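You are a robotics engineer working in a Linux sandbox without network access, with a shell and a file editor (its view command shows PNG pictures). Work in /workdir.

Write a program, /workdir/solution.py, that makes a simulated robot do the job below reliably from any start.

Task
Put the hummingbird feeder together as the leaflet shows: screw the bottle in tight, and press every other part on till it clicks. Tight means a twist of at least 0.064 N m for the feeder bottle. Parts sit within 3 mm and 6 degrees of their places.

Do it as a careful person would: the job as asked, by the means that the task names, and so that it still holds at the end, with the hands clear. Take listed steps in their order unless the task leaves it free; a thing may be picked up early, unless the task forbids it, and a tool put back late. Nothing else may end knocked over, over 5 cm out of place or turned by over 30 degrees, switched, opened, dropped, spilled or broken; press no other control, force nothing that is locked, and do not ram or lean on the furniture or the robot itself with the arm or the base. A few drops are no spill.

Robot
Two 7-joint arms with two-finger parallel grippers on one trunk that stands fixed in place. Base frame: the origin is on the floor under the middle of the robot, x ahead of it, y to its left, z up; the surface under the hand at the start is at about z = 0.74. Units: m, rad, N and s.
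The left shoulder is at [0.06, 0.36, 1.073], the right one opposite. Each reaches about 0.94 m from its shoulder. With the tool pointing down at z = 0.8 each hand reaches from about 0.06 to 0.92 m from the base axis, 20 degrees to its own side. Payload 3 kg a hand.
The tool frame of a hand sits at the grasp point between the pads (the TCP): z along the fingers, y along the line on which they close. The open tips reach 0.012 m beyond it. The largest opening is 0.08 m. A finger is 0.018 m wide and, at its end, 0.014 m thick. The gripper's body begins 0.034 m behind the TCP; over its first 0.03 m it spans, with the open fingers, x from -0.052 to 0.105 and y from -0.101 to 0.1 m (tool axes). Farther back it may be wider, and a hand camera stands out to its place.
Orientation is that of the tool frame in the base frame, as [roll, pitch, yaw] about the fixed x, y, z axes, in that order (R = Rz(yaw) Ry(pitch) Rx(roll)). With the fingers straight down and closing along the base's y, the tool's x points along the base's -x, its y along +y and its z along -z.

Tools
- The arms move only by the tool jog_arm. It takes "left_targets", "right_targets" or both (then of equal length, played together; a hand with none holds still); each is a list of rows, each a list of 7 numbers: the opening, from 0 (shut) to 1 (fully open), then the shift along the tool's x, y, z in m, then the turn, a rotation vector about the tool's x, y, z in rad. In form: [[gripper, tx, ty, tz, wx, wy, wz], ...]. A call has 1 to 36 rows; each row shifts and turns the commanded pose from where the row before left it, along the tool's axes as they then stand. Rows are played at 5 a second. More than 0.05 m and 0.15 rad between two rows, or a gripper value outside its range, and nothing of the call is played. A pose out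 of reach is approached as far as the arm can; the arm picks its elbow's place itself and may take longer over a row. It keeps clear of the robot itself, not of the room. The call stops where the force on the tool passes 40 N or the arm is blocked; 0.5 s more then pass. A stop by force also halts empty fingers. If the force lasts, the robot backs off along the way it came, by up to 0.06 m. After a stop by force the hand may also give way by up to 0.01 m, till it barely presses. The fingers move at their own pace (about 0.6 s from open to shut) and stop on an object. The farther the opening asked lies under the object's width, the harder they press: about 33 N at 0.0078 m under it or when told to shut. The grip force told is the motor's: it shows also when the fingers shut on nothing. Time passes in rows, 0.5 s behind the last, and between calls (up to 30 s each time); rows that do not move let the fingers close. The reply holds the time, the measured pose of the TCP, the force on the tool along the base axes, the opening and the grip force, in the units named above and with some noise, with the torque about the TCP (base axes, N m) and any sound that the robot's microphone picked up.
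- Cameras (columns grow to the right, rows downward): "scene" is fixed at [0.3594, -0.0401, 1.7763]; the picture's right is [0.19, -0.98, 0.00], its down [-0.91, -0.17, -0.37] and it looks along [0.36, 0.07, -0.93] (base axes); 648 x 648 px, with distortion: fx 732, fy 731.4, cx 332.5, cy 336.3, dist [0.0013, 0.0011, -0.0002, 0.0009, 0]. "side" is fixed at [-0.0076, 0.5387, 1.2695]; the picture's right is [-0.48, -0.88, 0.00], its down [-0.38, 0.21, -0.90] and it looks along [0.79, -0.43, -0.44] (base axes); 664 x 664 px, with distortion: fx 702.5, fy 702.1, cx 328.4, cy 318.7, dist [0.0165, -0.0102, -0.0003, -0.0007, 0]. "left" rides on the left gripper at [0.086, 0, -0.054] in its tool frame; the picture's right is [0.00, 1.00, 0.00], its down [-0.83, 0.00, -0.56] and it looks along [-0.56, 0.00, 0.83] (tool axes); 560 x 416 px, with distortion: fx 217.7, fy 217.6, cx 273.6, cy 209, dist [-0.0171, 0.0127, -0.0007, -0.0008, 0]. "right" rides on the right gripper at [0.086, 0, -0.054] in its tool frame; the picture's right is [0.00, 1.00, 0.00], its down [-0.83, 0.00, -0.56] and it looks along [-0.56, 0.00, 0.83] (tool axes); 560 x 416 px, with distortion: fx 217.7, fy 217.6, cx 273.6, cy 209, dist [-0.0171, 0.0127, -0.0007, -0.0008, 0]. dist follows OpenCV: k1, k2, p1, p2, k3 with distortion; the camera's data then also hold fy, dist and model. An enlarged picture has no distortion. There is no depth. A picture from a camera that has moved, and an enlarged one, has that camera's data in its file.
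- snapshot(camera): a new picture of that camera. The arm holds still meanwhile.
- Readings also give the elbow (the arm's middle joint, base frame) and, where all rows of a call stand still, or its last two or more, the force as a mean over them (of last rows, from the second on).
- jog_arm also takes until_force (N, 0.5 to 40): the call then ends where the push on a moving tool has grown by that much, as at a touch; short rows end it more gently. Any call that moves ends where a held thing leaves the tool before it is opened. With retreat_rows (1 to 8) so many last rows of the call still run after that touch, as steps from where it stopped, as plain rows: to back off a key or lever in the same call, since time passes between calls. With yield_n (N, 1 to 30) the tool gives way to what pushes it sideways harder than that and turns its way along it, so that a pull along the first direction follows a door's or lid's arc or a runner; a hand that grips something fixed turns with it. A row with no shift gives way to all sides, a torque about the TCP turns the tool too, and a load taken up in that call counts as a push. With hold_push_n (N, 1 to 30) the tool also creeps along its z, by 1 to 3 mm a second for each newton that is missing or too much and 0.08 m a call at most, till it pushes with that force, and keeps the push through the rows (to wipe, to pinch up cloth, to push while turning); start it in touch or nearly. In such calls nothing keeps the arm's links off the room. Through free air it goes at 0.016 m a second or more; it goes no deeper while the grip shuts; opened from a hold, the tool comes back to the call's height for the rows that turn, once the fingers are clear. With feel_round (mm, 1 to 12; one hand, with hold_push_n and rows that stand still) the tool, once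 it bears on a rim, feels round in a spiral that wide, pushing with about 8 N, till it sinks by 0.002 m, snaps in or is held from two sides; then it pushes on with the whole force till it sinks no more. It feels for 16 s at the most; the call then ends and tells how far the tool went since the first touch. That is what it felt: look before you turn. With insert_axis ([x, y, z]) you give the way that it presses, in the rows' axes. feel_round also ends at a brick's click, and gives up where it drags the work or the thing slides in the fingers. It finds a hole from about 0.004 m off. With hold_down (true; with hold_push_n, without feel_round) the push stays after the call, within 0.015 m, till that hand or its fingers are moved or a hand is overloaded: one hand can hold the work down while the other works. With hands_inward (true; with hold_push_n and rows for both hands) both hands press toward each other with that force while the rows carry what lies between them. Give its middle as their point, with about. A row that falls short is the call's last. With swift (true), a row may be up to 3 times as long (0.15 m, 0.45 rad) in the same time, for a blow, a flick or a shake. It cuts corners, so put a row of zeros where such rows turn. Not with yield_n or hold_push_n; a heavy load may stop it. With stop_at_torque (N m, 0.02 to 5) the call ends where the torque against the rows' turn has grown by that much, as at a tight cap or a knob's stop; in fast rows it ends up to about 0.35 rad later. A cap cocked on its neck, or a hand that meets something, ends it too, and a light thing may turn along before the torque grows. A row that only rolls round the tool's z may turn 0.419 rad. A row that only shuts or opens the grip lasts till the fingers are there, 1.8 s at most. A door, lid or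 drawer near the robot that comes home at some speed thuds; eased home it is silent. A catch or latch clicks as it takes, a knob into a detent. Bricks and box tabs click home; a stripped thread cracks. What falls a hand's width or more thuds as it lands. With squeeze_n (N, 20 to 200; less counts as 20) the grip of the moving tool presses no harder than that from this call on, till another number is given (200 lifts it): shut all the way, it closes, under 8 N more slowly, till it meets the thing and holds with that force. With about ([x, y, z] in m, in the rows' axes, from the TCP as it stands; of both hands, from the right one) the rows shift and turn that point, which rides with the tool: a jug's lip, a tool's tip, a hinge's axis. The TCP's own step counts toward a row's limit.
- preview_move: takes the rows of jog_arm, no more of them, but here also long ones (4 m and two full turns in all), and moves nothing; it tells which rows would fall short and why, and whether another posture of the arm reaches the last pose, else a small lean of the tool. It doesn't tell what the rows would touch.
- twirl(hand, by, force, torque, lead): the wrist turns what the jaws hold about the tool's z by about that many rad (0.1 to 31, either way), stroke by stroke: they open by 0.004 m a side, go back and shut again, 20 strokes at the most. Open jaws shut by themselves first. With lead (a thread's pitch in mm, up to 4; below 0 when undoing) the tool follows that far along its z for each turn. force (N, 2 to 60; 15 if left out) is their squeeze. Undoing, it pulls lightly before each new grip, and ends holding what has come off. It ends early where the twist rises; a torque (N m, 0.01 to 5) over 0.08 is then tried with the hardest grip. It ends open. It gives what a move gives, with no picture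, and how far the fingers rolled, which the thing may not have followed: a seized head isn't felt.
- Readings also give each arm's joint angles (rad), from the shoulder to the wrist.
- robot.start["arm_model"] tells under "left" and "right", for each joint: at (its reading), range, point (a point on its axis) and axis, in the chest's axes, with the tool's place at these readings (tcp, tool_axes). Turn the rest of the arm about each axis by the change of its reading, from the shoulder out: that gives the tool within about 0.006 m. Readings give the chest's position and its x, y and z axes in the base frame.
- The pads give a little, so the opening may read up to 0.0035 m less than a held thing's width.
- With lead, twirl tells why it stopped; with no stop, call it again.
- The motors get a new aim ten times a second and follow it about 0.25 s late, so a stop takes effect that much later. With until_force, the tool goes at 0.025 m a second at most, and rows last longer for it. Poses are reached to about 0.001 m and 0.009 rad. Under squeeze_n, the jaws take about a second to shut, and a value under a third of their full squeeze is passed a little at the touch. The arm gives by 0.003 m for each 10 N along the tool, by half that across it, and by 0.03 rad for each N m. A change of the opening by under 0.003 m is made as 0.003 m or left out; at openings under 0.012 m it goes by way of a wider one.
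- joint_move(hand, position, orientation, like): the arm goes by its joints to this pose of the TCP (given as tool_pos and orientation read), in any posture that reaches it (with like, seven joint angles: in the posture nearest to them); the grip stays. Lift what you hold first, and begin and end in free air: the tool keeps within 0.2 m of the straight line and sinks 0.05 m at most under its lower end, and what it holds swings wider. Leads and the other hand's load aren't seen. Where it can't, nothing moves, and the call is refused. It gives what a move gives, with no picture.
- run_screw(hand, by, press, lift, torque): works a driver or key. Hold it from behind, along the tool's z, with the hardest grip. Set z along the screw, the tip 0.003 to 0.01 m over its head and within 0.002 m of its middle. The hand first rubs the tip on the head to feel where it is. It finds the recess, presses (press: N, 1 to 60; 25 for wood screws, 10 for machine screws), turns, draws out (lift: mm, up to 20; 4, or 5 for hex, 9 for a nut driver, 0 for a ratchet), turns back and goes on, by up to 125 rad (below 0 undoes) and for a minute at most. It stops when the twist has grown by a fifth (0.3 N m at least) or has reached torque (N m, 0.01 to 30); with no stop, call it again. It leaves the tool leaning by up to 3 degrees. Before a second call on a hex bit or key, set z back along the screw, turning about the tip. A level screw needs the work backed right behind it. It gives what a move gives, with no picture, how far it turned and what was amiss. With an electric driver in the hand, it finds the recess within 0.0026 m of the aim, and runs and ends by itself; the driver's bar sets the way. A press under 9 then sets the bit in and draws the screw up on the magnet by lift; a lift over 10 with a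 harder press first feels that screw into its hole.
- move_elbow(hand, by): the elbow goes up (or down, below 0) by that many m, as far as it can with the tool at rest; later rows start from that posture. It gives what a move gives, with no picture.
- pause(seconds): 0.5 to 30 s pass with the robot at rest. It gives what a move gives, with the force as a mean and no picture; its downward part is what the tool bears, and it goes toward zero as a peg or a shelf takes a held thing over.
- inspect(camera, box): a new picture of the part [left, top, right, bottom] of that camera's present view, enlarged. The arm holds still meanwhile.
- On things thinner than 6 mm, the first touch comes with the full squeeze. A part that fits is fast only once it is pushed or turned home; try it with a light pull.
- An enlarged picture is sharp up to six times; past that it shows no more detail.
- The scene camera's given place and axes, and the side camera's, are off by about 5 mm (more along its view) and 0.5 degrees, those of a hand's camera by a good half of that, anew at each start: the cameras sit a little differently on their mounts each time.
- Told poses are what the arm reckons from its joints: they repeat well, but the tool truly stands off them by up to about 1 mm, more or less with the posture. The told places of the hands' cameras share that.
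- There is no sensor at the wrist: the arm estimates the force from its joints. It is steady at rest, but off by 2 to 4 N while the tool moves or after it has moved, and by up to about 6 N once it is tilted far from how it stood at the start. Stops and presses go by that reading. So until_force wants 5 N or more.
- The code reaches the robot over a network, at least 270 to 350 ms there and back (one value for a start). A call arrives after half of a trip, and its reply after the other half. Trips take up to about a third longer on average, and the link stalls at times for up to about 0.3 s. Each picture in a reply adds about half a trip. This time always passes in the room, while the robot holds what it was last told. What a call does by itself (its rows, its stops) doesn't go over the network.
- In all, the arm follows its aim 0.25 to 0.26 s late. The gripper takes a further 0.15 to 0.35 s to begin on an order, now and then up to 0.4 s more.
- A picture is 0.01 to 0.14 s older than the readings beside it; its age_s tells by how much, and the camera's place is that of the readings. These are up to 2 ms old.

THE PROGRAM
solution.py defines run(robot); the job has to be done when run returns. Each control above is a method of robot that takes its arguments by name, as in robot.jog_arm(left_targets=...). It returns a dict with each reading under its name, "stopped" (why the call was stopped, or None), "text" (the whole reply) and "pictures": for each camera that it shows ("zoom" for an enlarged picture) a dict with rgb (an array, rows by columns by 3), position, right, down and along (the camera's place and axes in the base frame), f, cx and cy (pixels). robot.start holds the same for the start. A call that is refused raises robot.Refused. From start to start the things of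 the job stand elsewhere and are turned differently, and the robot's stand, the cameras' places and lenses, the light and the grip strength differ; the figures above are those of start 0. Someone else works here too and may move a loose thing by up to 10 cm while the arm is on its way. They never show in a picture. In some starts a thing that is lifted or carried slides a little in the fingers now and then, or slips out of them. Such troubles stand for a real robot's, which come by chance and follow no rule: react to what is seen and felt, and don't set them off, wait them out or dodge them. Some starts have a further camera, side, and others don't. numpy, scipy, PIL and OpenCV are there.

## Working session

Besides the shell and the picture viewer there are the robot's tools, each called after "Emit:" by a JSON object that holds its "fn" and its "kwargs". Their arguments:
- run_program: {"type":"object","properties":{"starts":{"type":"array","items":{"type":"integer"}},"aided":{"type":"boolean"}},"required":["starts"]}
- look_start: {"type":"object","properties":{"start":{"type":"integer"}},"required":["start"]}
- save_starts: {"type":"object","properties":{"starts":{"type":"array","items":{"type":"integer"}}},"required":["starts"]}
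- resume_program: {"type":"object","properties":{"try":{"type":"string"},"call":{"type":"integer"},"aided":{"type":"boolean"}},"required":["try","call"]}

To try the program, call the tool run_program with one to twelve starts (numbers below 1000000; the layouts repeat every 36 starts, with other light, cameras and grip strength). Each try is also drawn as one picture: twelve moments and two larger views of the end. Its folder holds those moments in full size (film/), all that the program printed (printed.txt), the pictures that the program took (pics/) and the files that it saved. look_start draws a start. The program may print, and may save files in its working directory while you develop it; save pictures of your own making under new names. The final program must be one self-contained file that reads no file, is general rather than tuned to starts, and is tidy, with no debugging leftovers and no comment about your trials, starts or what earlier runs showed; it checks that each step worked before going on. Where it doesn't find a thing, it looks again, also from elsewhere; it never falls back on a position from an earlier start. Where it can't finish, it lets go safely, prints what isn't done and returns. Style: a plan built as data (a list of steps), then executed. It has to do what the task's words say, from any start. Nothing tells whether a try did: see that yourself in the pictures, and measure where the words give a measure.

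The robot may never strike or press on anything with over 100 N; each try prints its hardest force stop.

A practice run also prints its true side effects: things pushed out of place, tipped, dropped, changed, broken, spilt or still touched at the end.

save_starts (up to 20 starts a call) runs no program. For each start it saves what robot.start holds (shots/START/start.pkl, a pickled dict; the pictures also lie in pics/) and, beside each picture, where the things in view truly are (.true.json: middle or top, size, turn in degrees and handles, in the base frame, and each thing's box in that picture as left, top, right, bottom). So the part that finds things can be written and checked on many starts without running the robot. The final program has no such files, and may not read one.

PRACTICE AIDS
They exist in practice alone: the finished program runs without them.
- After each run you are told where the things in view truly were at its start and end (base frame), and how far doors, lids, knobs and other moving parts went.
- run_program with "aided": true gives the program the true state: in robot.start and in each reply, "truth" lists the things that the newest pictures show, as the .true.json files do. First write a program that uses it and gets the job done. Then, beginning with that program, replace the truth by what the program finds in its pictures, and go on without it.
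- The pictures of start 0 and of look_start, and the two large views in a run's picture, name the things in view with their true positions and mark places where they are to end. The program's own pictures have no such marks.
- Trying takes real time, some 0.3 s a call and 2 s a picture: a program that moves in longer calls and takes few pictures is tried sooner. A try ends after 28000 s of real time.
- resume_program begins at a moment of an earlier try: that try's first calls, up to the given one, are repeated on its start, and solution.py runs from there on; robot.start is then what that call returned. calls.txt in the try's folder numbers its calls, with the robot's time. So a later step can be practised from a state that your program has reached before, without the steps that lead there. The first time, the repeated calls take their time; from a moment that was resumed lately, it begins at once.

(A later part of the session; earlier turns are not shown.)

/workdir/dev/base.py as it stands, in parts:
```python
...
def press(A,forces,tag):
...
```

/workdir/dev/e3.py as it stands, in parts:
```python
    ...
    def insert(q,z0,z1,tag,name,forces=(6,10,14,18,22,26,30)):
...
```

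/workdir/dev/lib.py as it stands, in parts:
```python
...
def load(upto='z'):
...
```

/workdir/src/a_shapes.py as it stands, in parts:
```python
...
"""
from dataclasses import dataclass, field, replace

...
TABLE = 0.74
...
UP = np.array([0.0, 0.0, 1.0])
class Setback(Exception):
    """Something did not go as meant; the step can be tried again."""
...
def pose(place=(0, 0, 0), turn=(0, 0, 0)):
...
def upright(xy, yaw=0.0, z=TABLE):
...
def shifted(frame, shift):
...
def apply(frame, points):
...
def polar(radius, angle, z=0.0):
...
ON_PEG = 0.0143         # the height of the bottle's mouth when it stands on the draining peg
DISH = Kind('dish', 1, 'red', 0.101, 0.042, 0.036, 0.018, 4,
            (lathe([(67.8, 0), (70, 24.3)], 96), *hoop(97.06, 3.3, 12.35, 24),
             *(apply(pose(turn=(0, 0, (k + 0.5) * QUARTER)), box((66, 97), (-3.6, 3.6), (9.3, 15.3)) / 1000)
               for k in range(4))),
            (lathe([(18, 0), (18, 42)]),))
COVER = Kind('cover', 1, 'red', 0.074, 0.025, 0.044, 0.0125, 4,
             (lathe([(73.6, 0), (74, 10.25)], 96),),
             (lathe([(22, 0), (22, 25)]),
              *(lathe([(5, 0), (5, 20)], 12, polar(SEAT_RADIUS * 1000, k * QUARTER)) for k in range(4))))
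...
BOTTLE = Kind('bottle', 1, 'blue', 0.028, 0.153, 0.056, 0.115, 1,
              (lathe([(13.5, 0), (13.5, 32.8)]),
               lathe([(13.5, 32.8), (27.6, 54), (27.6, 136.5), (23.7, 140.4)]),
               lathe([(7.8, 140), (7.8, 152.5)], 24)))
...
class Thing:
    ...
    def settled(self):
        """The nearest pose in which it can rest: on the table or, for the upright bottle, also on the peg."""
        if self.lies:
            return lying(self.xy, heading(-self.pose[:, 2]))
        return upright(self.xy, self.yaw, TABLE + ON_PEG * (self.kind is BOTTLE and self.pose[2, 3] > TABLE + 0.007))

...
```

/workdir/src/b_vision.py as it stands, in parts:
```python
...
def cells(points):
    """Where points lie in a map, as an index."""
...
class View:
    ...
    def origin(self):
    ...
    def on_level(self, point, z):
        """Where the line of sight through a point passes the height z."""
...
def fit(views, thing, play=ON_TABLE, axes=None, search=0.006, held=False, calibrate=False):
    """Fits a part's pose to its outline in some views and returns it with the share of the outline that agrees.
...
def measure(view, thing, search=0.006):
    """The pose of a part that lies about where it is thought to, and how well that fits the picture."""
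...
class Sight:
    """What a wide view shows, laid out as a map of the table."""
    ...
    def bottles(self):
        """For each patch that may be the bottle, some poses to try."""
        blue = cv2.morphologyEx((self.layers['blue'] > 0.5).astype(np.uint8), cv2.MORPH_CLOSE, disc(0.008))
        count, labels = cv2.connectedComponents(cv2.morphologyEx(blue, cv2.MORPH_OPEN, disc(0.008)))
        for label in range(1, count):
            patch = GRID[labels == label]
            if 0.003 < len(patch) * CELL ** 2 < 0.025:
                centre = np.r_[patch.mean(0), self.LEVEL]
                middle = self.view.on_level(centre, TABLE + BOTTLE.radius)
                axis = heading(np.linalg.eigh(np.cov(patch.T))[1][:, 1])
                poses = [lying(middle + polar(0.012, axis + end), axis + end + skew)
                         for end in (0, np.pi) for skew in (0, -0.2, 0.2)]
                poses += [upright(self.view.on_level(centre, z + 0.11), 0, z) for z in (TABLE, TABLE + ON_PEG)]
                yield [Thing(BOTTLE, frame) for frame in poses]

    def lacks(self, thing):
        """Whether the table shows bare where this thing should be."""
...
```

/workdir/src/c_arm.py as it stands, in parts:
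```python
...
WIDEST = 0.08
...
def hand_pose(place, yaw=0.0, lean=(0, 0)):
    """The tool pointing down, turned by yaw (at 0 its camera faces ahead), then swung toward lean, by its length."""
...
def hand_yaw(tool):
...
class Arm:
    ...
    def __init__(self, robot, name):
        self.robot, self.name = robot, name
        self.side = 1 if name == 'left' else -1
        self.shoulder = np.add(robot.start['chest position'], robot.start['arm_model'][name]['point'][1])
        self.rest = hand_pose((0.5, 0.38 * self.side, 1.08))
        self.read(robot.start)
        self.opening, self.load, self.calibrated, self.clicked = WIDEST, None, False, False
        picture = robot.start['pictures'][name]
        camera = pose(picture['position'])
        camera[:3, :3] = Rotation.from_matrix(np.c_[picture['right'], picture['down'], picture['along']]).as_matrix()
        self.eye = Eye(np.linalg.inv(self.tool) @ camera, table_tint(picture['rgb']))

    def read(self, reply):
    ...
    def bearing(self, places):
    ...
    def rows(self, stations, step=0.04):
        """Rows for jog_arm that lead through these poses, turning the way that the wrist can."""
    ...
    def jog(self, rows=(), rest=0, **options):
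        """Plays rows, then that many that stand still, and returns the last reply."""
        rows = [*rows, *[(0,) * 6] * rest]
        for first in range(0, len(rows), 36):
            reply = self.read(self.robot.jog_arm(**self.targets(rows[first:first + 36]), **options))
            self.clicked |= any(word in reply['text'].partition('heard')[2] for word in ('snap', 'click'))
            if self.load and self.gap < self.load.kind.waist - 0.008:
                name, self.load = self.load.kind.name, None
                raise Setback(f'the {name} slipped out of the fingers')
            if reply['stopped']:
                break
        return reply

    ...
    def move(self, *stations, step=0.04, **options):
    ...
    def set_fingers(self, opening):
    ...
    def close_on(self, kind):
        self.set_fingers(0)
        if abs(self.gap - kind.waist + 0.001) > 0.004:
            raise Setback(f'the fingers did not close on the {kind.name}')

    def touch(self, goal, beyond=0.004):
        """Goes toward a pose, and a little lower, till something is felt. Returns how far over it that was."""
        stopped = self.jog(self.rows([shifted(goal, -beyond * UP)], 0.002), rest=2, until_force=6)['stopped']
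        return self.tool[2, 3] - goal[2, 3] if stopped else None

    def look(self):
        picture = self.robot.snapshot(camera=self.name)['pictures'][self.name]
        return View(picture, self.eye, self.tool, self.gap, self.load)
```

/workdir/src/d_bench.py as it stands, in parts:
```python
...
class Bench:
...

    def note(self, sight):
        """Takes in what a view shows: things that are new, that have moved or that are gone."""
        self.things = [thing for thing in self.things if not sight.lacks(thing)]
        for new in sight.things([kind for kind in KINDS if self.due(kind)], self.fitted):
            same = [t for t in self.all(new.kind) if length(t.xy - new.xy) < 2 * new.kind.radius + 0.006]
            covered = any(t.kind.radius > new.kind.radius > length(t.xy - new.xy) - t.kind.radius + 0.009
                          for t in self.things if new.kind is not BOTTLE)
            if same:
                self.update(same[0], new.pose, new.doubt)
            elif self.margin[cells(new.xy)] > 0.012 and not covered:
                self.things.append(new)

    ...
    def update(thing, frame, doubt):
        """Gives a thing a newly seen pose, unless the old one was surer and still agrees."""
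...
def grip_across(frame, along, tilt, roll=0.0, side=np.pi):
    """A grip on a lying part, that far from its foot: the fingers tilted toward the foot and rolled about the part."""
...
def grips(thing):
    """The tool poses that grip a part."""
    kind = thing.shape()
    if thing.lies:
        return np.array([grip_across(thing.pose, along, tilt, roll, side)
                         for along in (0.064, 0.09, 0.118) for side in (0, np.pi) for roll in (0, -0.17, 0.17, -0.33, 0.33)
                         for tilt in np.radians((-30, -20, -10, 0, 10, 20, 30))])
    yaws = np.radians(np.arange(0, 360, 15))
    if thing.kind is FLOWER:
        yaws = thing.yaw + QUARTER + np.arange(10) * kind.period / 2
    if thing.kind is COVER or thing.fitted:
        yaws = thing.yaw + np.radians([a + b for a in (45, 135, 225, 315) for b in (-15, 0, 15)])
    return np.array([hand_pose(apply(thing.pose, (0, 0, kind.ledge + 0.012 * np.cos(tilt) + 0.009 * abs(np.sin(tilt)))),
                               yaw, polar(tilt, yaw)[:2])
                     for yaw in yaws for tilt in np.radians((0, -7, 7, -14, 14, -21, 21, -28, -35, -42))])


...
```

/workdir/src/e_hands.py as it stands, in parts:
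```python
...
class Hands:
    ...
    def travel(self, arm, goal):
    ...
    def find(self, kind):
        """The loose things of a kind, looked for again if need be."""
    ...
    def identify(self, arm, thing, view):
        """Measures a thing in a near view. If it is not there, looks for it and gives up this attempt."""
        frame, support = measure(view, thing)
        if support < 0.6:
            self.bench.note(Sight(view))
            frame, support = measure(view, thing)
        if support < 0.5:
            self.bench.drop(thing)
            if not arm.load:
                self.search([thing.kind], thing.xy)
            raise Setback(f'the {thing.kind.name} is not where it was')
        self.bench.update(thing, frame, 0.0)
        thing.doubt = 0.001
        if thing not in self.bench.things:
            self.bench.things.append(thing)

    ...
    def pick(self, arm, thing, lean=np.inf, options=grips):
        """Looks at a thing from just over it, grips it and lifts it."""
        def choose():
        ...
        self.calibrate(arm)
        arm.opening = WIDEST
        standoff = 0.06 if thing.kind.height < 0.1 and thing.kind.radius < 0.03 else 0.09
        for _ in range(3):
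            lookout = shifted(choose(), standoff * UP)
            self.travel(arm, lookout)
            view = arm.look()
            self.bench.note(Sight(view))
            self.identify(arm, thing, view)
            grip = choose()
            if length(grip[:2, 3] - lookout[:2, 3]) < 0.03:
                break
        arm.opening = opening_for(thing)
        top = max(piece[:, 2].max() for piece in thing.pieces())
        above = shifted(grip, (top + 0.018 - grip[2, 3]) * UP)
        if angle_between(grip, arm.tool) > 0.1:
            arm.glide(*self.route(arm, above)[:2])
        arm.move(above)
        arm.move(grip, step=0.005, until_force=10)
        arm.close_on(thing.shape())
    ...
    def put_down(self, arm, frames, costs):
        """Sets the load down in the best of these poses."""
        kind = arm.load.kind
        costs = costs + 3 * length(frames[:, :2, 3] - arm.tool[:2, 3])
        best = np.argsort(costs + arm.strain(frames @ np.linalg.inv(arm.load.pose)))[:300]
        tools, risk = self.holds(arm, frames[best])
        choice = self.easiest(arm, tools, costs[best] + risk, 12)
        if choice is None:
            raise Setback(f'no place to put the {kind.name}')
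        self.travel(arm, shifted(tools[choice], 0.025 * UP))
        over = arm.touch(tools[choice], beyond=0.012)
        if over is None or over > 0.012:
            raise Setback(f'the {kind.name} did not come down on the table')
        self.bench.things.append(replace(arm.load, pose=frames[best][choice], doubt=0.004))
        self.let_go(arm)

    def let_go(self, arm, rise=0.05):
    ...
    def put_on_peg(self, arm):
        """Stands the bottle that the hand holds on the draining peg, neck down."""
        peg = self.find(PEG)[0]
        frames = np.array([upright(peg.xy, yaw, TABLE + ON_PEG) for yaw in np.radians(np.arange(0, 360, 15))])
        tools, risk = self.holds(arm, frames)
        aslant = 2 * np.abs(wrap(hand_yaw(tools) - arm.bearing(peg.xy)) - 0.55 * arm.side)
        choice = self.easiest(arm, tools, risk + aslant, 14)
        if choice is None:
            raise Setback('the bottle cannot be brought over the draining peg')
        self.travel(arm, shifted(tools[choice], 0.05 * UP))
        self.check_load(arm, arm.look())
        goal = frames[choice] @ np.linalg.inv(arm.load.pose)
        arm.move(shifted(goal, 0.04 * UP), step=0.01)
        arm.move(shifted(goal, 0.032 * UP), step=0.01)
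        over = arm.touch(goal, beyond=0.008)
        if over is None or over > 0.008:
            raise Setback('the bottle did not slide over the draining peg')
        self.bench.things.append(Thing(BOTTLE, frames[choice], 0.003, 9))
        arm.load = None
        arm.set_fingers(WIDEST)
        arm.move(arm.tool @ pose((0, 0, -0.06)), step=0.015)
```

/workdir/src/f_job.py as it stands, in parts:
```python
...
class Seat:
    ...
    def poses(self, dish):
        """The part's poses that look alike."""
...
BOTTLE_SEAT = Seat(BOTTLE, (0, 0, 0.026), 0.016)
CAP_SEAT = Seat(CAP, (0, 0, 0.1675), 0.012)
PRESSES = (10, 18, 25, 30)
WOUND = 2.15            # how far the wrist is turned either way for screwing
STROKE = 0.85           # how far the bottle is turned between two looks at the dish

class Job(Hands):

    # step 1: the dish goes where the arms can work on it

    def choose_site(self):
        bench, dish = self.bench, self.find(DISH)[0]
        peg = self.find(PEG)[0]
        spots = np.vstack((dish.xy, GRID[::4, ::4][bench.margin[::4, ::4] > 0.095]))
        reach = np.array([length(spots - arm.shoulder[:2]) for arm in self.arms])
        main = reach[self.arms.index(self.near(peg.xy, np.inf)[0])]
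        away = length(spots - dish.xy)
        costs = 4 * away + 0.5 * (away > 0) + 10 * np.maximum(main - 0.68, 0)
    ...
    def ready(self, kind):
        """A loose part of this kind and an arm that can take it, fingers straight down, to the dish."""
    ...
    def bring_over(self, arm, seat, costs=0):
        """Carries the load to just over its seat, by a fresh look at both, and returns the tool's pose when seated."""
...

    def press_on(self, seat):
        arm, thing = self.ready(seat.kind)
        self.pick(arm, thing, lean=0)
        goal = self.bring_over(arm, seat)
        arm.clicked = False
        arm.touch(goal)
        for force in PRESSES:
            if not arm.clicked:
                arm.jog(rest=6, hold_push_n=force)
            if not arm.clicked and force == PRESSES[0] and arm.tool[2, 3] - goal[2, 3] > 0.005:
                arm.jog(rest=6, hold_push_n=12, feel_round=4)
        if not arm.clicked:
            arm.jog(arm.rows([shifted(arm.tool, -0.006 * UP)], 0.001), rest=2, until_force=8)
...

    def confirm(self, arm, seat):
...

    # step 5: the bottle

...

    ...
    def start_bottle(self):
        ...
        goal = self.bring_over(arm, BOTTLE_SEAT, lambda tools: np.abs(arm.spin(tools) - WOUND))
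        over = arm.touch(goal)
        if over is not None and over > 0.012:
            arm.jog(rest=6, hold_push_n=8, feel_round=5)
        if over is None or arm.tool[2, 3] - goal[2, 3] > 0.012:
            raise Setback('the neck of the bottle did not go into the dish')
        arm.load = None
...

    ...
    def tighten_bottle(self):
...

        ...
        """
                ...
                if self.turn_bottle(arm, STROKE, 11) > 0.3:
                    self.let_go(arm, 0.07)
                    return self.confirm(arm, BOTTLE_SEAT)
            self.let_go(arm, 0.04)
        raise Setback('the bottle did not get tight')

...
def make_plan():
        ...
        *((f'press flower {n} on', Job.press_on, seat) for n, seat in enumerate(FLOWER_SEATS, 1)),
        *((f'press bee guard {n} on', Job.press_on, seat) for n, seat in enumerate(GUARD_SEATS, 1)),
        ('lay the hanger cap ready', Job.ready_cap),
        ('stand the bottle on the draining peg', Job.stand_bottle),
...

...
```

```bash
cd /workdir && cat runs/019*/log.txt | grep confirm | sed 's/.*confirm //;s/bee guard/guard/;s/hanger cap/cap/;s/[][]/ /g' | awk '{k=$1; s[k]=s[k]" "$2"/"sprintf("%.1f",$5*1000); m=sqrt($3*$3+$4*$4)*1000; if(m>M[k])M[k]=m} END{for(k in s)print k,"maxxy",M[k],s[k]}'; cat runs/019*/log.txt | grep "snap" | grep -o "{'[a-z_]*': [0-9]*" | sort | uniq -c; grep -h "touched at" runs/019*/log.txt | wc -l; grep -h -A1 "feel_round" runs/019*/log.txt | cut -c1-250; sed -n 76,87p runs/017_start3/printed.txt | cut -c1-220
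```

```text
guard maxxy 1.36015  0.68/-0.6 0.78/-2.2 0.9/0.4 0.79/0.3 0.97/-0.4 0.98/-0.6 0.81/-1.2 0.9/0.5 0.89/-0.4 1.0/-0.7 0.92/0.0 0.98/1.0 0.96/0.1 0.9/0.3 0.79/1.3 0.72/0.6 0.95/0.8 0.93/-1.1 0.95/1.2 0.68/0.4 0.98/0.8 0.73/-1.9 1.0/0.7 0.92/0.8 0.98/0.6 0.92/-0.6 0.98/-0.1 1.0/0.5 0.97/0.4 0.95/-0.8 0.66/-1.7 0.63/-1.5
flower maxxy 0.948683  0.96/1.5 0.99/1.9 0.99/2.1 0.99/1.5 0.97/1.6 0.96/2.9 0.97/3.0 0.98/1.9 0.98/0.5 0.99/0.3 0.98/1.4 1.0/-0.1 0.98/2.0 0.98/2.0 0.88/0.1 1.0/0.7 1.0/1.5 0.95/2.4 0.99/2.4 0.98/2.6 0.96/1.5 0.99/1.3 0.96/1.3 0.99/0.8 0.97/1.6 0.95/2.5 0.95/2.5 0.98/1.9 0.94/0.3 0.95/2.9 0.9/-0.1 0.99/1.3
cap maxxy 1.64924  0.93/1.8 0.84/1.2 0.76/0.2 1.0/0.5 1.0/0.5
bottle maxxy 2.19545  0.83/-0.6 0.89/-0.2 0.57/-3.6 0.87/-1.5 0.92/-0.4
cover maxxy 0.412311  0.82/1.8 0.82/1.9 0.82/1.2 0.86/1.1 0.63/2.8 0.85/1.7 0.82/1.8 0.87/1.2
     27 {'hold_push_n': 10
     24 {'hold_push_n': 18
      6 {'hold_push_n': 25
      5 {'hold_push_n': 30
     15 {'until_force': 6
121
[244s #130]   saw dish [ 0.6617 -0.0312] yaw -2.7 0.91 err=[0.7 0.8] z=[0.74, 0.782] tilt=0
[249s #132]   touch from [ 0.   0.1 12.4]
[250s #133]    jog right {'until_force': 6} [0.6234, -0.0349, 0.7874] f [0.5, 0.4, 0.7] tz 0.05 gap 0.0307 the force on the tool changed by as much as w 
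[250s #133]   touched at [-0.1 -0.   8.1]
[252s #134]    jog right {'hold_push_n': 10} [0.6238, -0.0348, 0.7869] f [-0.2, -2.2, 10.1] tz 0.04 gap 0.0307  
[270s #135]    jog right {'hold_push_n': 12, 'feel_round': 4} [0.6221, -0.0288, 0.7827] f [-3.0, -0.5, 10.8] tz -0.14 gap 0.0309  ['the right tool went since the first touch: [-0.0018, 0.0056, -0.0043]']
[272s #136]    jog right {'hold_push_n': 18} [0.6221, -0.0288, 0.7827] f [-1.8, -1.5, 19.5] tz -0.2 gap 0.0307  
[274s #137]    jog right {'hold_push_n': 25} [0.6222, -0.0287, 0.7827] f [-5.2, -5.3, 28.9] tz -0.13 gap 0.0307  
[276s #138]    jog right {'hold_push_n': 30} [0.6223, -0.0286, 0.7826] f [-3.2, -5.4, 32.2] tz -0.14 gap 0.0307  
[278s #139]    jog right {'until_force': 8} [0.6233, -0.0282, 0.7825] f [-0.5, -0.3, 4.3] tz -0.16 gap 0.0309 the force on the tool changed by as much as w 
setback (press flower 3 on): the flower did not click
[278s #139]   RECOVER [('flower', [0.622, -0.028, 0.78], 21)]
```

```bash
cd /workdir && python3 - <<'E'
import sys; sys.path.insert(0,'tools'); from sub import sub
sub('src/a_shapes.py',
('''        """The nearest pose in which it can rest: on the table or, for the upright bottle, also on the peg."""''',
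 '''        """The nearest pose in which it can rest: on the table or, for the upright bottle, on the peg."""'''),
("TABLE + ON_PEG * (self.kind is BOTTLE and self.pose[2, 3] > TABLE + 0.007))","TABLE + ON_PEG * (self.kind is BOTTLE))"))
sub('src/b_vision.py',
("""                poses += [upright(self.view.on_level(centre, z + 0.11), 0, z) for z in (TABLE, TABLE + ON_PEG)]
""","""                if self.view.origin[2] > TABLE + 0.25:
                    poses.append(upright(self.view.on_level(centre, TABLE + 0.12), 0, TABLE + ON_PEG))
"""))
sub('src/c_arm.py',
("""            self.clicked |= any(word in reply['text'].partition('heard')[2] for word in ('snap', 'click'))
            if self.load and self.gap < self.load.kind.waist - 0.008:
""","""            for sound in re.findall('snap|click|pop', reply['text'].partition('heard')[2]):
                self.clicked = sound != 'pop'
            if self.load and self.gap < self.held_gap - 0.008:
"""),
("        self.opening, self.load, self.calibrated, self.clicked = WIDEST, None, False, False\n",
 "        self.opening, self.load, self.held_gap = WIDEST, None, 0.0\n        self.calibrated = self.clicked = False\n"),
("""        if abs(self.gap - kind.waist + 0.001) > 0.004:
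            raise Setback(f'the fingers did not close on the {kind.name}')
""","""        self.held_gap = self.gap
        if not 0.4 * kind.waist < self.gap < kind.waist + 0.004:
            raise Setback(f'the fingers did not close on the {kind.name}')
"""),
("    def look(self):",'''    def press(self):
        """Presses down, harder and harder, till a click is heard."""
        for force in (10, 18, 25, 30):
            if not self.clicked:
                self.jog(rest=6, hold_push_n=force)
        if not self.clicked:
            self.jog(self.rows([shifted(self.tool, -0.014 * UP)], 0.001), until_force=37)

    def look(self):'''))
sub('src/a_shapes.py',("from dataclasses import","import re\nfrom dataclasses import"))
sub('src/d_bench.py',
("    def note(self, sight):","    def note(self, sight, measured=None):"),
("        self.things = [thing for thing in self.things if not sight.lacks(thing)]","        self.things = [thing for thing in self.things if thing is measured or not sight.lacks(thing)]"),
("""            if same:
                self.update(same[0], new.pose, new.doubt)
""","""            if same and measured not in same:
                self.update(same[0], new.pose, new.doubt)
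"""),
("            elif self.margin[cells(new.xy)] > 0.012 and not covered:","            elif not same and not covered and self.margin[cells(new.xy)] > 0.012:"),
("""        return np.array([grip_across(thing.pose, along, tilt, roll, side)
                         for along in (0.064, 0.09, 0.118) for side in (0, np.pi) for roll in (0, -0.17, 0.17, -0.33, 0.33)
""","""        return np.array([grip_across(thing.pose, along, tilt, roll, side) for along in (0.018, 0.064, 0.09, 0.118)
                         for side in (0, np.pi) for roll in (0, -0.17, 0.17, -0.33, 0.33)
"""))
sub('src/e_hands.py',
("""            self.bench.note(Sight(view))
            self.identify(arm, thing, view)
            grip = choose()
""","""            self.identify(arm, thing, view)
            self.bench.note(Sight(view), thing)
            grip = choose()
"""),
("""        if support < 0.6:
            self.bench.note(Sight(view))
""","""        if support < (0.6 if thing.kind in (DISH, BOTTLE) else 0.75):
            thing.doubt = 0.01
            self.bench.note(Sight(view))
"""),
("""        if support < 0.5:
            raise Setback(f'the {arm.load.kind.name} has shifted""","""        if support < 0.4:
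            raise Setback(f'the {arm.load.kind.name} has shifted"""),
("""        arm.move(shifted(goal, 0.04 * UP), step=0.01)
        arm.move(shifted(goal, 0.032 * UP), step=0.01)
        over = arm.touch(goal, beyond=0.008)
        if over is None or over > 0.008:
            raise Setback('the bottle did not slide over the draining peg')
""","""        for offset in (0, 0.004, -0.004, 0.008, -0.008):
            aim = shifted(goal, polar(offset, hand_yaw(goal)))
            arm.move(shifted(arm.tool, (aim[2, 3] + 0.042 - arm.tool[2, 3]) * UP), shifted(aim, 0.042 * UP), step=0.01)
            arm.move(shifted(aim, 0.036 * UP), step=0.01)
            if arm.touch(aim, beyond=0.008) < 0.008:
                break
        else:
            raise Setback('the bottle did not slide over the draining peg')
"""),
("""        over = arm.touch(tools[choice], beyond=0.012)
        if over is None or over > 0.012:
""","""        if arm.touch(tools[choice], beyond=0.012) > 0.012:
"""))
sub('src/c_arm.py',
('''till something is felt. Returns how far over it that was."""''','''till something is felt. Returns how far over it; inf for no touch."""'''),
("if stopped else None","if stopped else np.inf"))
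s=open('src/f_job.py').read()
a=s.index('    def press_on(self'); b=s.index('    # step 5')
s=s[:a]+'''    def set_on(self, seat):
        """Takes a part to its seat and presses it on with the fingers that hold it."""
        arm, thing = self.ready(seat.kind)
        self.pick(arm, thing, lean=0)
        goal = self.bring_over(arm, seat)
        arm.clicked = False
        arm.touch(goal)

        def perched():
            return not arm.clicked and arm.tool[2, 3] - goal[2, 3] > 0.6 * seat.entry

        for options in ({}, {'feel_round': 4}):
            if perched():
                arm.jog(rest=6, hold_push_n=10, **options)
        if perched():
            raise Setback(f'the {seat.kind.name} did not go onto its seat')
        arm.press()
        self.bench.fitted.append(Thing(seat.kind, pose(seat.place)))
        self.last_seat, self.fitter = seat, arm
        self.let_go(arm, 0.06)

    def over_seat(self, arm, seat, turn=0.0):
        """Looks at the dish from above a part on it. Returns the view and the pose with the fingertips on that part."""
        dish = self.find(DISH)[0]
        top = np.add(seat.place, (seat.kind.height + 0.012) * UP)
        yaw = arm.bearing(dish.xy) + turn * arm.side
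        self.travel(arm, hand_pose(apply(dish.pose, top) + 0.045 * UP, yaw))
        view = arm.look()
        self.identify(arm, dish, view)
        return view, hand_pose(apply(dish.pose, top), yaw)

    def press_from_top(self, arm, seat):
        goal = self.over_seat(arm, seat)[1]
        arm.set_fingers(0.026 if seat.kind is COVER else 0)
        arm.move(shifted(goal, 0.015 * UP), step=0.01, until_force=10)
        if arm.touch(goal) < 0.008:
            arm.press()
        arm.move(shifted(arm.tool, 0.045 * UP), step=0.01)
        arm.set_fingers(WIDEST)

    def sits(self, arm, seat):
        """Whether a part is seen on its seat, from where the hand is or else from other sides."""
        for turn in (None, 0.0, -1.3):
            view = arm.look() if turn is None else self.over_seat(arm, seat, turn)[0]
            dish = self.find(DISH)[0]
            frame, support = measure(view, dish)
            expected = Thing(seat.kind, frame @ pose(seat.place))
            if support > 0.5 and fit([view], expected, (0.0005, 0.0005, 0.003, 0.01, 0.01, 0.2))[1] > 0.4:
                self.bench.update(dish, frame, 0.001)
                return True
        return False

    def press_on(self, seat):
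        if self.last_seat is not seat:
            self.set_on(seat)
        if not self.sits(self.fitter, seat):
            self.bench.fitted.pop()
            self.last_seat = None
            raise Setback(f'the {seat.kind.name} did not stay on its seat')
        if not self.fitter.clicked:
            self.press_from_top(self.fitter, seat)
        if not self.fitter.clicked:
            raise Setback(f'the {seat.kind.name} did not click')

'''+s[b:]
open('src/f_job.py','w').write(s)
sub('src/f_job.py',
("PRESSES = (10, 18, 25, 30)\n",""),
("class Job(Hands):\n",'''class Job(Hands):
    """The steps of the leaflet."""
    last_seat = fitter = None       # the seat that was last filled, and by which arm
'''),
("""        over = arm.touch(goal)
        if over is not None and over > 0.012:
            arm.jog(rest=6, hold_push_n=8, feel_round=5)
        if over is None or arm.tool[2, 3] - goal[2, 3] > 0.012:
""","""        over = arm.touch(goal)
        if 0.012 < over < np.inf:
            arm.jog(rest=6, hold_push_n=8, feel_round=5)
        if over == np.inf or arm.tool[2, 3] - goal[2, 3] > 0.012:
"""),
("""                    self.let_go(arm, 0.07)
                    return self.confirm(arm, BOTTLE_SEAT)
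""","""                    return self.let_go(arm, 0.07)
"""),
("tries=4","tries=6"))
E
./build.sh dev
```

```text
1627 solution.py
```

Emit:
{"fn": "run_program", "kwargs": {"starts": [0,2,3,7,9,10,11,12], "aided": true}}

```text
start 0: the program ran to its end; ended at 806 s after 443 calls; force stops 0; side effects: none; picture: runs/021_start0/film.png
truly, at the start (base frame, m): nectar dish middle [0.801, 0.121, 0.761], turned -84.0 degrees; feeder cover middle [0.757, 0.376, 0.752], turned 157.0 degrees; feeder flower middle [0.569, 0.306, 0.749], turned -42.0 degrees; bee guard middle [0.707, -0.115, 0.748], turned 33.0 degrees; feeder flower middle [0.599, 0.068, 0.749], turned 163.0 degrees; bee guard middle [0.633, -0.251, 0.748], turned -55.0 degrees; feeder flower middle [0.649, 0.191, 0.749], turned 52.0 degrees; bee guard middle [0.67, -0.163, 0.748], turned -17.0 degrees; feeder flower middle [0.556, 0.149, 0.749], turned -37.0 degrees; bee guard middle [0.817, -0.076, 0.748], turned 178.0 degrees; feeder bottle middle [0.88, -0.237, 0.768], turned -130.0 degrees; hanger cap middle [0.812, -0.337, 0.76], turned 121.0 degrees; draining peg middle [0.792, -0.182, 0.761], turned -72.0 degrees
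truly, at the end (base frame, m): nectar dish middle [0.636, 0.007, 0.761], turned -147.0 degrees; feeder cover middle [0.636, 0.007, 0.77], turned 123.0 degrees; feeder flower middle [0.595, -0.02, 0.776], turned 162.0 degrees; bee guard middle [0.664, -0.035, 0.787], turned 4.0 degrees; feeder flower middle [0.678, 0.035, 0.776], turned 16.0 degrees; bee guard middle [0.609, 0.049, 0.787], turned -155.0 degrees; feeder flower middle [0.664, -0.035, 0.776], turned 15.0 degrees; bee guard middle [0.678, 0.035, 0.787], turned -115.0 degrees; feeder flower middle [0.609, 0.049, 0.776], turned 12.0 degrees; bee guard middle [0.595, -0.02, 0.787], turned 3.0 degrees; feeder bottle middle [0.636, 0.007, 0.843], turned -68.0 degrees; hanger cap middle [0.636, 0.007, 0.929], turned -140.0 degrees
the feeder is together

start 2: the program ran to its end; ended at 792 s after 431 calls; force stops 0; side effects: none; picture: runs/021_start2/film.png
truly, at the start (base frame, m): nectar dish middle [0.722, 0.081, 0.761], turned -90.0 degrees; feeder cover middle [0.698, 0.307, 0.752], turned 31.0 degrees; feeder flower middle [0.566, 0.051, 0.749], turned -110.0 degrees; bee guard middle [0.682, -0.233, 0.748], turned 5.0 degrees; feeder flower middle [0.823, 0.467, 0.749], turned 176.0 degrees; bee guard middle [0.67, -0.156, 0.748], turned -153.0 degrees; feeder flower middle [0.556, 0.347, 0.749], turned 125.0 degrees; bee guard middle [0.628, -0.291, 0.748], turned -130.0 degrees; feeder flower middle [0.635, 0.566, 0.749], turned -93.0 degrees; bee guard middle [0.822, -0.314, 0.748], turned -73.0 degrees; feeder bottle middle [0.648, -0.08, 0.768], turned 36.0 degrees; hanger cap middle [0.582, -0.238, 0.76], turned -177.0 degrees; draining peg middle [0.772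, -0.129, 0.761], turned -90.0 degrees
truly, at the end (base frame, m): nectar dish middle [0.634, 0.067, 0.761], turned -140.0 degrees; feeder cover middle [0.634, 0.067, 0.77], turned -50.0 degrees; feeder flower middle [0.666, 0.028, 0.776], turned -53.0 degrees; bee guard middle [0.673, 0.099, 0.787], turned 8.0 degrees; feeder flower middle [0.673, 0.099, 0.776], turned 20.0 degrees; bee guard middle [0.602, 0.105, 0.787], turned 74.0 degrees; feeder flower middle [0.596, 0.034, 0.776], turned 21.0 degrees; bee guard middle [0.666, 0.028, 0.787], turned -170.0 degrees; feeder flower middle [0.602, 0.105, 0.776], turned -126.0 degrees; bee guard middle [0.596, 0.034, 0.787], turned -111.0 degrees; feeder bottle middle [0.634, 0.067, 0.843], turned -49.0 degrees; hanger cap middle [0.634, 0.067, 0.929], turned -139.0 degrees
setback (press flower 3 on): the flower is not where it was
setback (screw the bottle tight): the right arm stopped in row 7 (right hand): the arm was blocked (forearm on
the feeder is together

start 3: the program ran to its end; ended at 772 s after 454 calls; force stops 0; side effects: none; picture: runs/021_start3/film.png
truly, at the start (base frame, m): nectar dish middle [0.761, -0.012, 0.761], turned 178.0 degrees; feeder cover middle [0.834, 0.27, 0.752], turned 88.0 degrees; feeder flower middle [0.631, 0.134, 0.749], turned 152.0 degrees; bee guard middle [0.558, -0.105, 0.748], turned 86.0 degrees; feeder flower middle [0.557, 0.066, 0.749], turned 42.0 degrees; bee guard middle [0.819, -0.253, 0.748], turned -6.0 degrees; feeder flower middle [0.711, 0.166, 0.749], turned -172.0 degrees; bee guard middle [0.651, -0.329, 0.748], turned 21.0 degrees; feeder flower middle [0.695, 0.432, 0.749], turned -86.0 degrees; bee guard middle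 [0.605, -0.264, 0.748], turned -7.0 degrees; feeder bottle middle [0.626, -0.389, 0.768], turned 3.0 degrees; hanger cap middle [0.581, -0.17, 0.76], turned -98.0 degrees; draining peg middle [0.772, -0.179, 0.761], turned -90.0 degrees
truly, at the end (base frame, m): nectar dish middle [0.669, -0.026, 0.761], turned 120.0 degrees; feeder cover middle [0.669, -0.026, 0.77], turned -59.0 degrees; feeder flower middle [0.712, -0.001, 0.776], turned 158.0 degrees; bee guard middle [0.694, -0.069, 0.787], turned -1.0 degrees; feeder flower middle [0.643, 0.017, 0.776], turned 9.0 degrees; bee guard middle [0.643, 0.017, 0.787], turned -177.0 degrees; feeder flower middle [0.694, -0.069, 0.776], turned 85.0 degrees; bee guard middle [0.626, -0.052, 0.787], turned 0.0 degrees; feeder flower middle [0.626, -0.052, 0.776], turned 153.0 degrees; bee guard middle [0.712, -0.001, 0.787], turned 121.0 degrees; feeder bottle middle [0.669, -0.026, 0.843], turned -60.0 degrees; hanger cap middle [0.669, -0.026, 0.929], turned -154.0 degrees
setback (press flower 4 on): the flower slipped out of the fingers
the feeder is together

start 7: the program ran to its end; ended at 861 s after 491 calls; force stops 0; side effects: none; picture: runs/021_start7/film.png
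truly, at the start (base frame, m): nectar dish middle [0.755, 0.149, 0.761], turned -96.0 degrees; feeder cover middle [0.761, 0.374, 0.752], turned -168.0 degrees; feeder flower middle [0.59, 0.178, 0.749], turned 94.0 degrees; bee guard middle [0.596, -0.264, 0.748], turned 0.0 degrees; feeder flower middle [0.579, -0.011, 0.749], turned 113.0 degrees; bee guard middle [0.643, -0.097, 0.748], turned 35.0 degrees; feeder flower middle [0.595, 0.459, 0.749], turned 163.0 degrees; bee guard middle [0.594, -0.379, 0.748], turned -17.0 degrees; feeder flower middle [0.701, 0.566, 0.749], turned 24.0 degrees; bee guard middle [0.59, 0.126, 0.748], turned -166.0 degrees; feeder bottle middle [0.623, -0.301, 0.768], turned -153.0 degrees; hanger cap middle [0.573, -0.118, 0.76], turned -176.0 degrees; draining peg middle [0.772, -0.129, 0.761], turned -90.0 degrees
truly, at the end (base frame, m): nectar dish middle [0.638, 0.003, 0.761], turned -146.0 degrees; feeder cover middle [0.638, 0.003, 0.77], turned 124.0 degrees; feeder flower middle [0.666, -0.039, 0.776], turned 89.0 degrees; bee guard middle [0.597, -0.026, 0.787], turned 64.0 degrees; feeder flower middle [0.679, 0.031, 0.776], turned 15.0 degrees; bee guard middle [0.679, 0.031, 0.787], turned 67.0 degrees; feeder flower middle [0.61, 0.044, 0.776], turned 161.0 degrees; bee guard middle [0.61, 0.044, 0.787], turned -114.0 degrees; feeder flower middle [0.597, -0.026, 0.776], turned -57.0 degrees; bee guard middle [0.666, -0.039, 0.787], turned -174.0 degrees; feeder bottle middle [0.638, 0.003, 0.843], turned -83.0 degrees; hanger cap middle [0.638, 0.003, 0.929], turned 126.0 degrees
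setback (press bee guard 4 on): no way to grip the bee guard
setback (set the bottle into the dish): the bottle slipped out of the fingers
the feeder is together

start 9: the program ran to its end; ended at 713 s after 459 calls; force stops 0; side effects: feeder bottle is still touched; picture: runs/021_start9/film.png
truly, at the start (base frame, m): nectar dish middle [0.558, -0.418, 0.761], turned -139.0 degrees; feeder cover middle [0.774, -0.32, 0.752], turned -63.0 degrees; feeder flower middle [0.588, -0.208, 0.749], turned -89.0 degrees; bee guard middle [0.346, -0.473, 0.748], turned -18.0 degrees; feeder flower middle [0.695, -0.215, 0.749], turned -77.0 degrees; bee guard middle [0.662, -0.537, 0.748], turned 128.0 degrees; feeder flower middle [0.868, -0.09, 0.749], turned 79.0 degrees; bee guard middle [0.362, -0.42, 0.748], turned -92.0 degrees; feeder flower middle [0.725, -0.115, 0.749], turned -67.0 degrees; bee guard middle [0.322, -0.59, 0.748], turned -169.0 degrees; feeder bottle middle [0.442, -0.588, 0.768], turned 110.0 degrees; hanger cap middle [0.359, -0.68, 0.76], turned 62.0 degrees; draining peg middle [0.53, -0.656, 0.761], turned -153.0 degrees
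truly, at the end (base frame, m): nectar dish middle [0.558, -0.418, 0.761], turned -140.0 degrees; feeder cover middle [0.558, -0.418, 0.77], turned -50.0 degrees; feeder flower middle [0.596, -0.385, 0.776], turned -29.0 degrees; bee guard middle [0.52, -0.45, 0.787], turned 39.0 degrees; feeder flower middle [0.526, -0.379, 0.776], turned 161.0 degrees; bee guard middle [0.596, -0.385, 0.787], turned 160.0 degrees; feeder flower middle [0.591, -0.456, 0.776], turned -31.0 degrees; bee guard middle [0.591, -0.456, 0.787], turned -80.0 degrees; feeder flower middle [0.52, -0.45, 0.776], turned -33.0 degrees; bee guard middle [0.526, -0.379, 0.787], turned 161.0 degrees; feeder bottle middle [0.461, -0.382, 1.062], turned -85.0 degrees; hanger cap middle [0.359, -0.68, 0.76], turned 62.0 degrees; draining peg middle [0.53, -0.657, 0.761], turned -153.0 degrees
setback (stand the bottle on the draining peg): the bottle did not slide over the draining peg
setback (stand the bottle on the draining peg): the bottle did not slide over the draining peg
setback (stand the bottle on the draining peg): the bottle slipped out of the fingers
setback (stand the bottle on the draining peg): the right arm stopped in row 3 (right hand): the arm was block
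setback (freeing the hands): the right arm stopped in row 2 (right hand): the arm was blocked (forearm on some
setback (freeing the hands): the right arm stopped in row 2 (right hand): the arm was blocked (forearm on some
setback (freeing the hands): the right arm stopped in row 3 (right hand): the arm was blocked (forearm on some
setback (stand the bottle on the draining peg): the right arm stopped in row 3 (right hand): the arm was block
setback (freeing the hands): the right arm stopped in row 2 (right hand): the arm was blocked; the commanded p
setback (freeing the hands): the right arm stopped in row 3 (right hand): the arm was blocked (forearm on some
setback (freeing the hands): the right arm stopped in row 2 (right hand): the arm was blocked (forearm on some
setback (stand the bottle on the draining peg): the right arm stopped in row 3 (right hand): the arm was block
setback (freeing the hands): the right arm stopped in row 2 (right hand): the arm was blocked; the commanded p
setback (freeing the hands): the right arm stopped in row 2 (right hand): the arm was blocked (forearm on some
setback (freeing the hands): the right arm stopped in row 3 (right hand): the arm was blocked; the commanded p
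not done: stand the bottle on the draining peg; set the bottle into the dish; screw the bottle tight; press th

start 10: the program ran to its end; ended at 680 s after 383 calls; force stops 0; side effects: none; picture: runs/021_start10/film.png
truly, at the start (base frame, m): nectar dish middle [0.722, -0.119, 0.761], turned -90.0 degrees; feeder cover middle [0.783, 0.113, 0.752], turned -74.0 degrees; feeder flower middle [0.554, -0.037, 0.749], turned 41.0 degrees; bee guard middle [0.55, -0.101, 0.748], turned 17.0 degrees; feeder flower middle [0.859, -0.086, 0.749], turned -27.0 degrees; bee guard middle [0.874, -0.181, 0.748], turned 92.0 degrees; feeder flower middle [0.635, 0.248, 0.749], turned -14.0 degrees; bee guard middle [0.763, -0.522, 0.748], turned 100.0 degrees; feeder flower middle [0.617, 0.186, 0.749], turned 74.0 degrees; bee guard middle [0.822, -0.246, 0.748], turned 84.0 degrees; feeder bottle middle [0.706, -0.522, 0.768], turned 20.0 degrees; hanger cap middle [0.63, -0.406, 0.76], turned -45.0 degrees; draining peg middle [0.772, -0.329, 0.761], turned -90.0 degrees
truly, at the end (base frame, m): nectar dish middle [0.651, -0.034, 0.761], turned -90.0 degrees; feeder cover middle [0.651, -0.034, 0.77], turned -180.0 degrees; feeder flower middle [0.701, -0.033, 0.776], turned 1.0 degrees; bee guard middle [0.651, 0.016, 0.787], turned 60.0 degrees; feeder flower middle [0.651, -0.084, 0.776], turned 2.0 degrees; bee guard middle [0.601, -0.034, 0.787], turned 59.0 degrees; feeder flower middle [0.651, 0.016, 0.776], turned 0.0 degrees; bee guard middle [0.853, -0.707, 0.748], turned 67.0 degrees; feeder flower middle [0.601, -0.034, 0.776], turned 145.0 degrees; bee guard middle [0.701, -0.033, 0.787], turned 61.0 degrees; feeder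 bottle middle [0.661, -0.571, 0.767], turned -149.0 degrees; hanger cap middle [0.63, -0.406, 0.76], turned -45.0 degrees; draining peg middle [0.772, -0.329, 0.761], turned -90.0 degrees
setback (press bee guard 4 on): the bottle slipped out of the fingers
setback (press bee guard 4 on): the bee guard is not where it was
setback (press bee guard 4 on): the bee guard is out of reach
setback (press bee guard 4 on): the bee guard is out of reach
setback (press bee guard 4 on): the bee guard is out of reach
setback (press bee guard 4 on): the bee guard is out of reach
not done: press bee guard 4 on; lay the hanger cap ready; stand the bottle on the draining peg; set the bottle

start 11: the program ran to its end; ended at 722 s after 405 calls; force stops 0; side effects: none; picture: runs/021_start11/film.png
truly, at the start (base frame, m): nectar dish middle [0.73, 0.1, 0.761], turned -89.0 degrees; feeder cover middle [0.791, 0.436, 0.752], turned -26.0 degrees; feeder flower middle [0.768, 0.27, 0.749], turned 68.0 degrees; bee guard middle [0.797, -0.246, 0.748], turned 3.0 degrees; feeder flower middle [0.578, 0.138, 0.749], turned 28.0 degrees; bee guard middle [0.848, -0.205, 0.748], turned -105.0 degrees; feeder flower middle [0.64, 0.28, 0.749], turned -10.0 degrees; bee guard middle [0.714, -0.055, 0.748], turned 96.0 degrees; feeder flower middle [0.573, 0.437, 0.749], turned -44.0 degrees; bee guard middle [0.551, -0.097, 0.748], turned -19.0 degrees; feeder bottle middle [0.597, -0.27, 0.768], turned 164.0 degrees; hanger cap middle [0.722, -0.252, 0.76], turned -139.0 degrees; draining peg middle [0.772, -0.129, 0.761], turned -90.0 degrees
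truly, at the end (base frame, m): nectar dish middle [0.639, 0.006, 0.761], turned -146.0 degrees; feeder cover middle [0.639, 0.006, 0.77], turned -145.0 degrees; feeder flower middle [0.667, -0.035, 0.776], turned 80.0 degrees; bee guard middle [0.68, 0.035, 0.787], turned -27.0 degrees; feeder flower middle [0.68, 0.035, 0.776], turned -54.0 degrees; bee guard middle [0.598, -0.022, 0.787], turned -177.0 degrees; feeder flower middle [0.61, 0.047, 0.776], turned -125.0 degrees; bee guard middle [0.61, 0.047, 0.787], turned 66.0 degrees; feeder flower middle [0.598, -0.022, 0.776], turned -58.0 degrees; bee guard middle [0.667, -0.035, 0.787], turned -112.0 degrees; feeder bottle middle [0.639, 0.006, 0.843], turned -56.0 degrees; hanger cap middle [0.639, 0.006, 0.929], turned -150.0 degrees
setback (set the dish where both hands can work): the bee guard is not where it was
setback (screw the bottle tight): the right arm stopped in row 13 (right hand): the arm was blocked; the comma
the feeder is together

start 12: the program ran to its end; ended at 658 s after 378 calls; force stops 0; side effects: none; picture: runs/021_start12/film.png
truly, at the start (base frame, m): nectar dish middle [0.588, -0.406, 0.761], turned -137.0 degrees; feeder cover middle [0.852, -0.345, 0.752], turned 144.0 degrees; feeder flower middle [0.732, -0.166, 0.749], turned -93.0 degrees; bee guard middle [0.481, -0.298, 0.748], turned -58.0 degrees; feeder flower middle [0.643, -0.243, 0.749], turned 57.0 degrees; bee guard middle [0.545, -0.736, 0.748], turned -164.0 degrees; feeder flower middle [0.588, -0.178, 0.749], turned 55.0 degrees; bee guard middle [0.653, -0.576, 0.748], turned -59.0 degrees; feeder flower middle [0.724, -0.088, 0.749], turned 138.0 degrees; bee guard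 middle [0.265, -0.609, 0.748], turned 173.0 degrees; feeder bottle middle [0.432, -0.477, 0.768], turned 95.0 degrees; hanger cap middle [0.282, -0.548, 0.76], turned 63.0 degrees; draining peg middle [0.468, -0.585, 0.761], turned -137.0 degrees
truly, at the end (base frame, m): nectar dish middle [0.595, -0.411, 0.761], turned 176.0 degrees; feeder cover middle [0.595, -0.411, 0.77], turned 85.0 degrees; feeder flower middle [0.591, -0.46, 0.776], turned -78.0 degrees; bee guard middle [0.645, -0.415, 0.787], turned 174.0 degrees; feeder flower middle [0.645, -0.415, 0.776], turned 70.0 degrees; bee guard middle [0.545, -0.407, 0.787], turned 116.0 degrees; feeder flower middle [0.599, -0.361, 0.776], turned -75.0 degrees; bee guard middle [0.599, -0.361, 0.787], turned -4.0 degrees; feeder flower middle [0.545, -0.407, 0.776], turned 138.0 degrees; bee guard middle [0.591, -0.46, 0.787], turned 55.0 degrees; feeder bottle middle [0.595, -0.411, 0.843], turned -94.0 degrees; hanger cap middle [0.595, -0.411, 0.929], turned 174.0 degrees; draining peg middle [0.469, -0.587, 0.761], turned -137.0 degrees
the feeder is together
```

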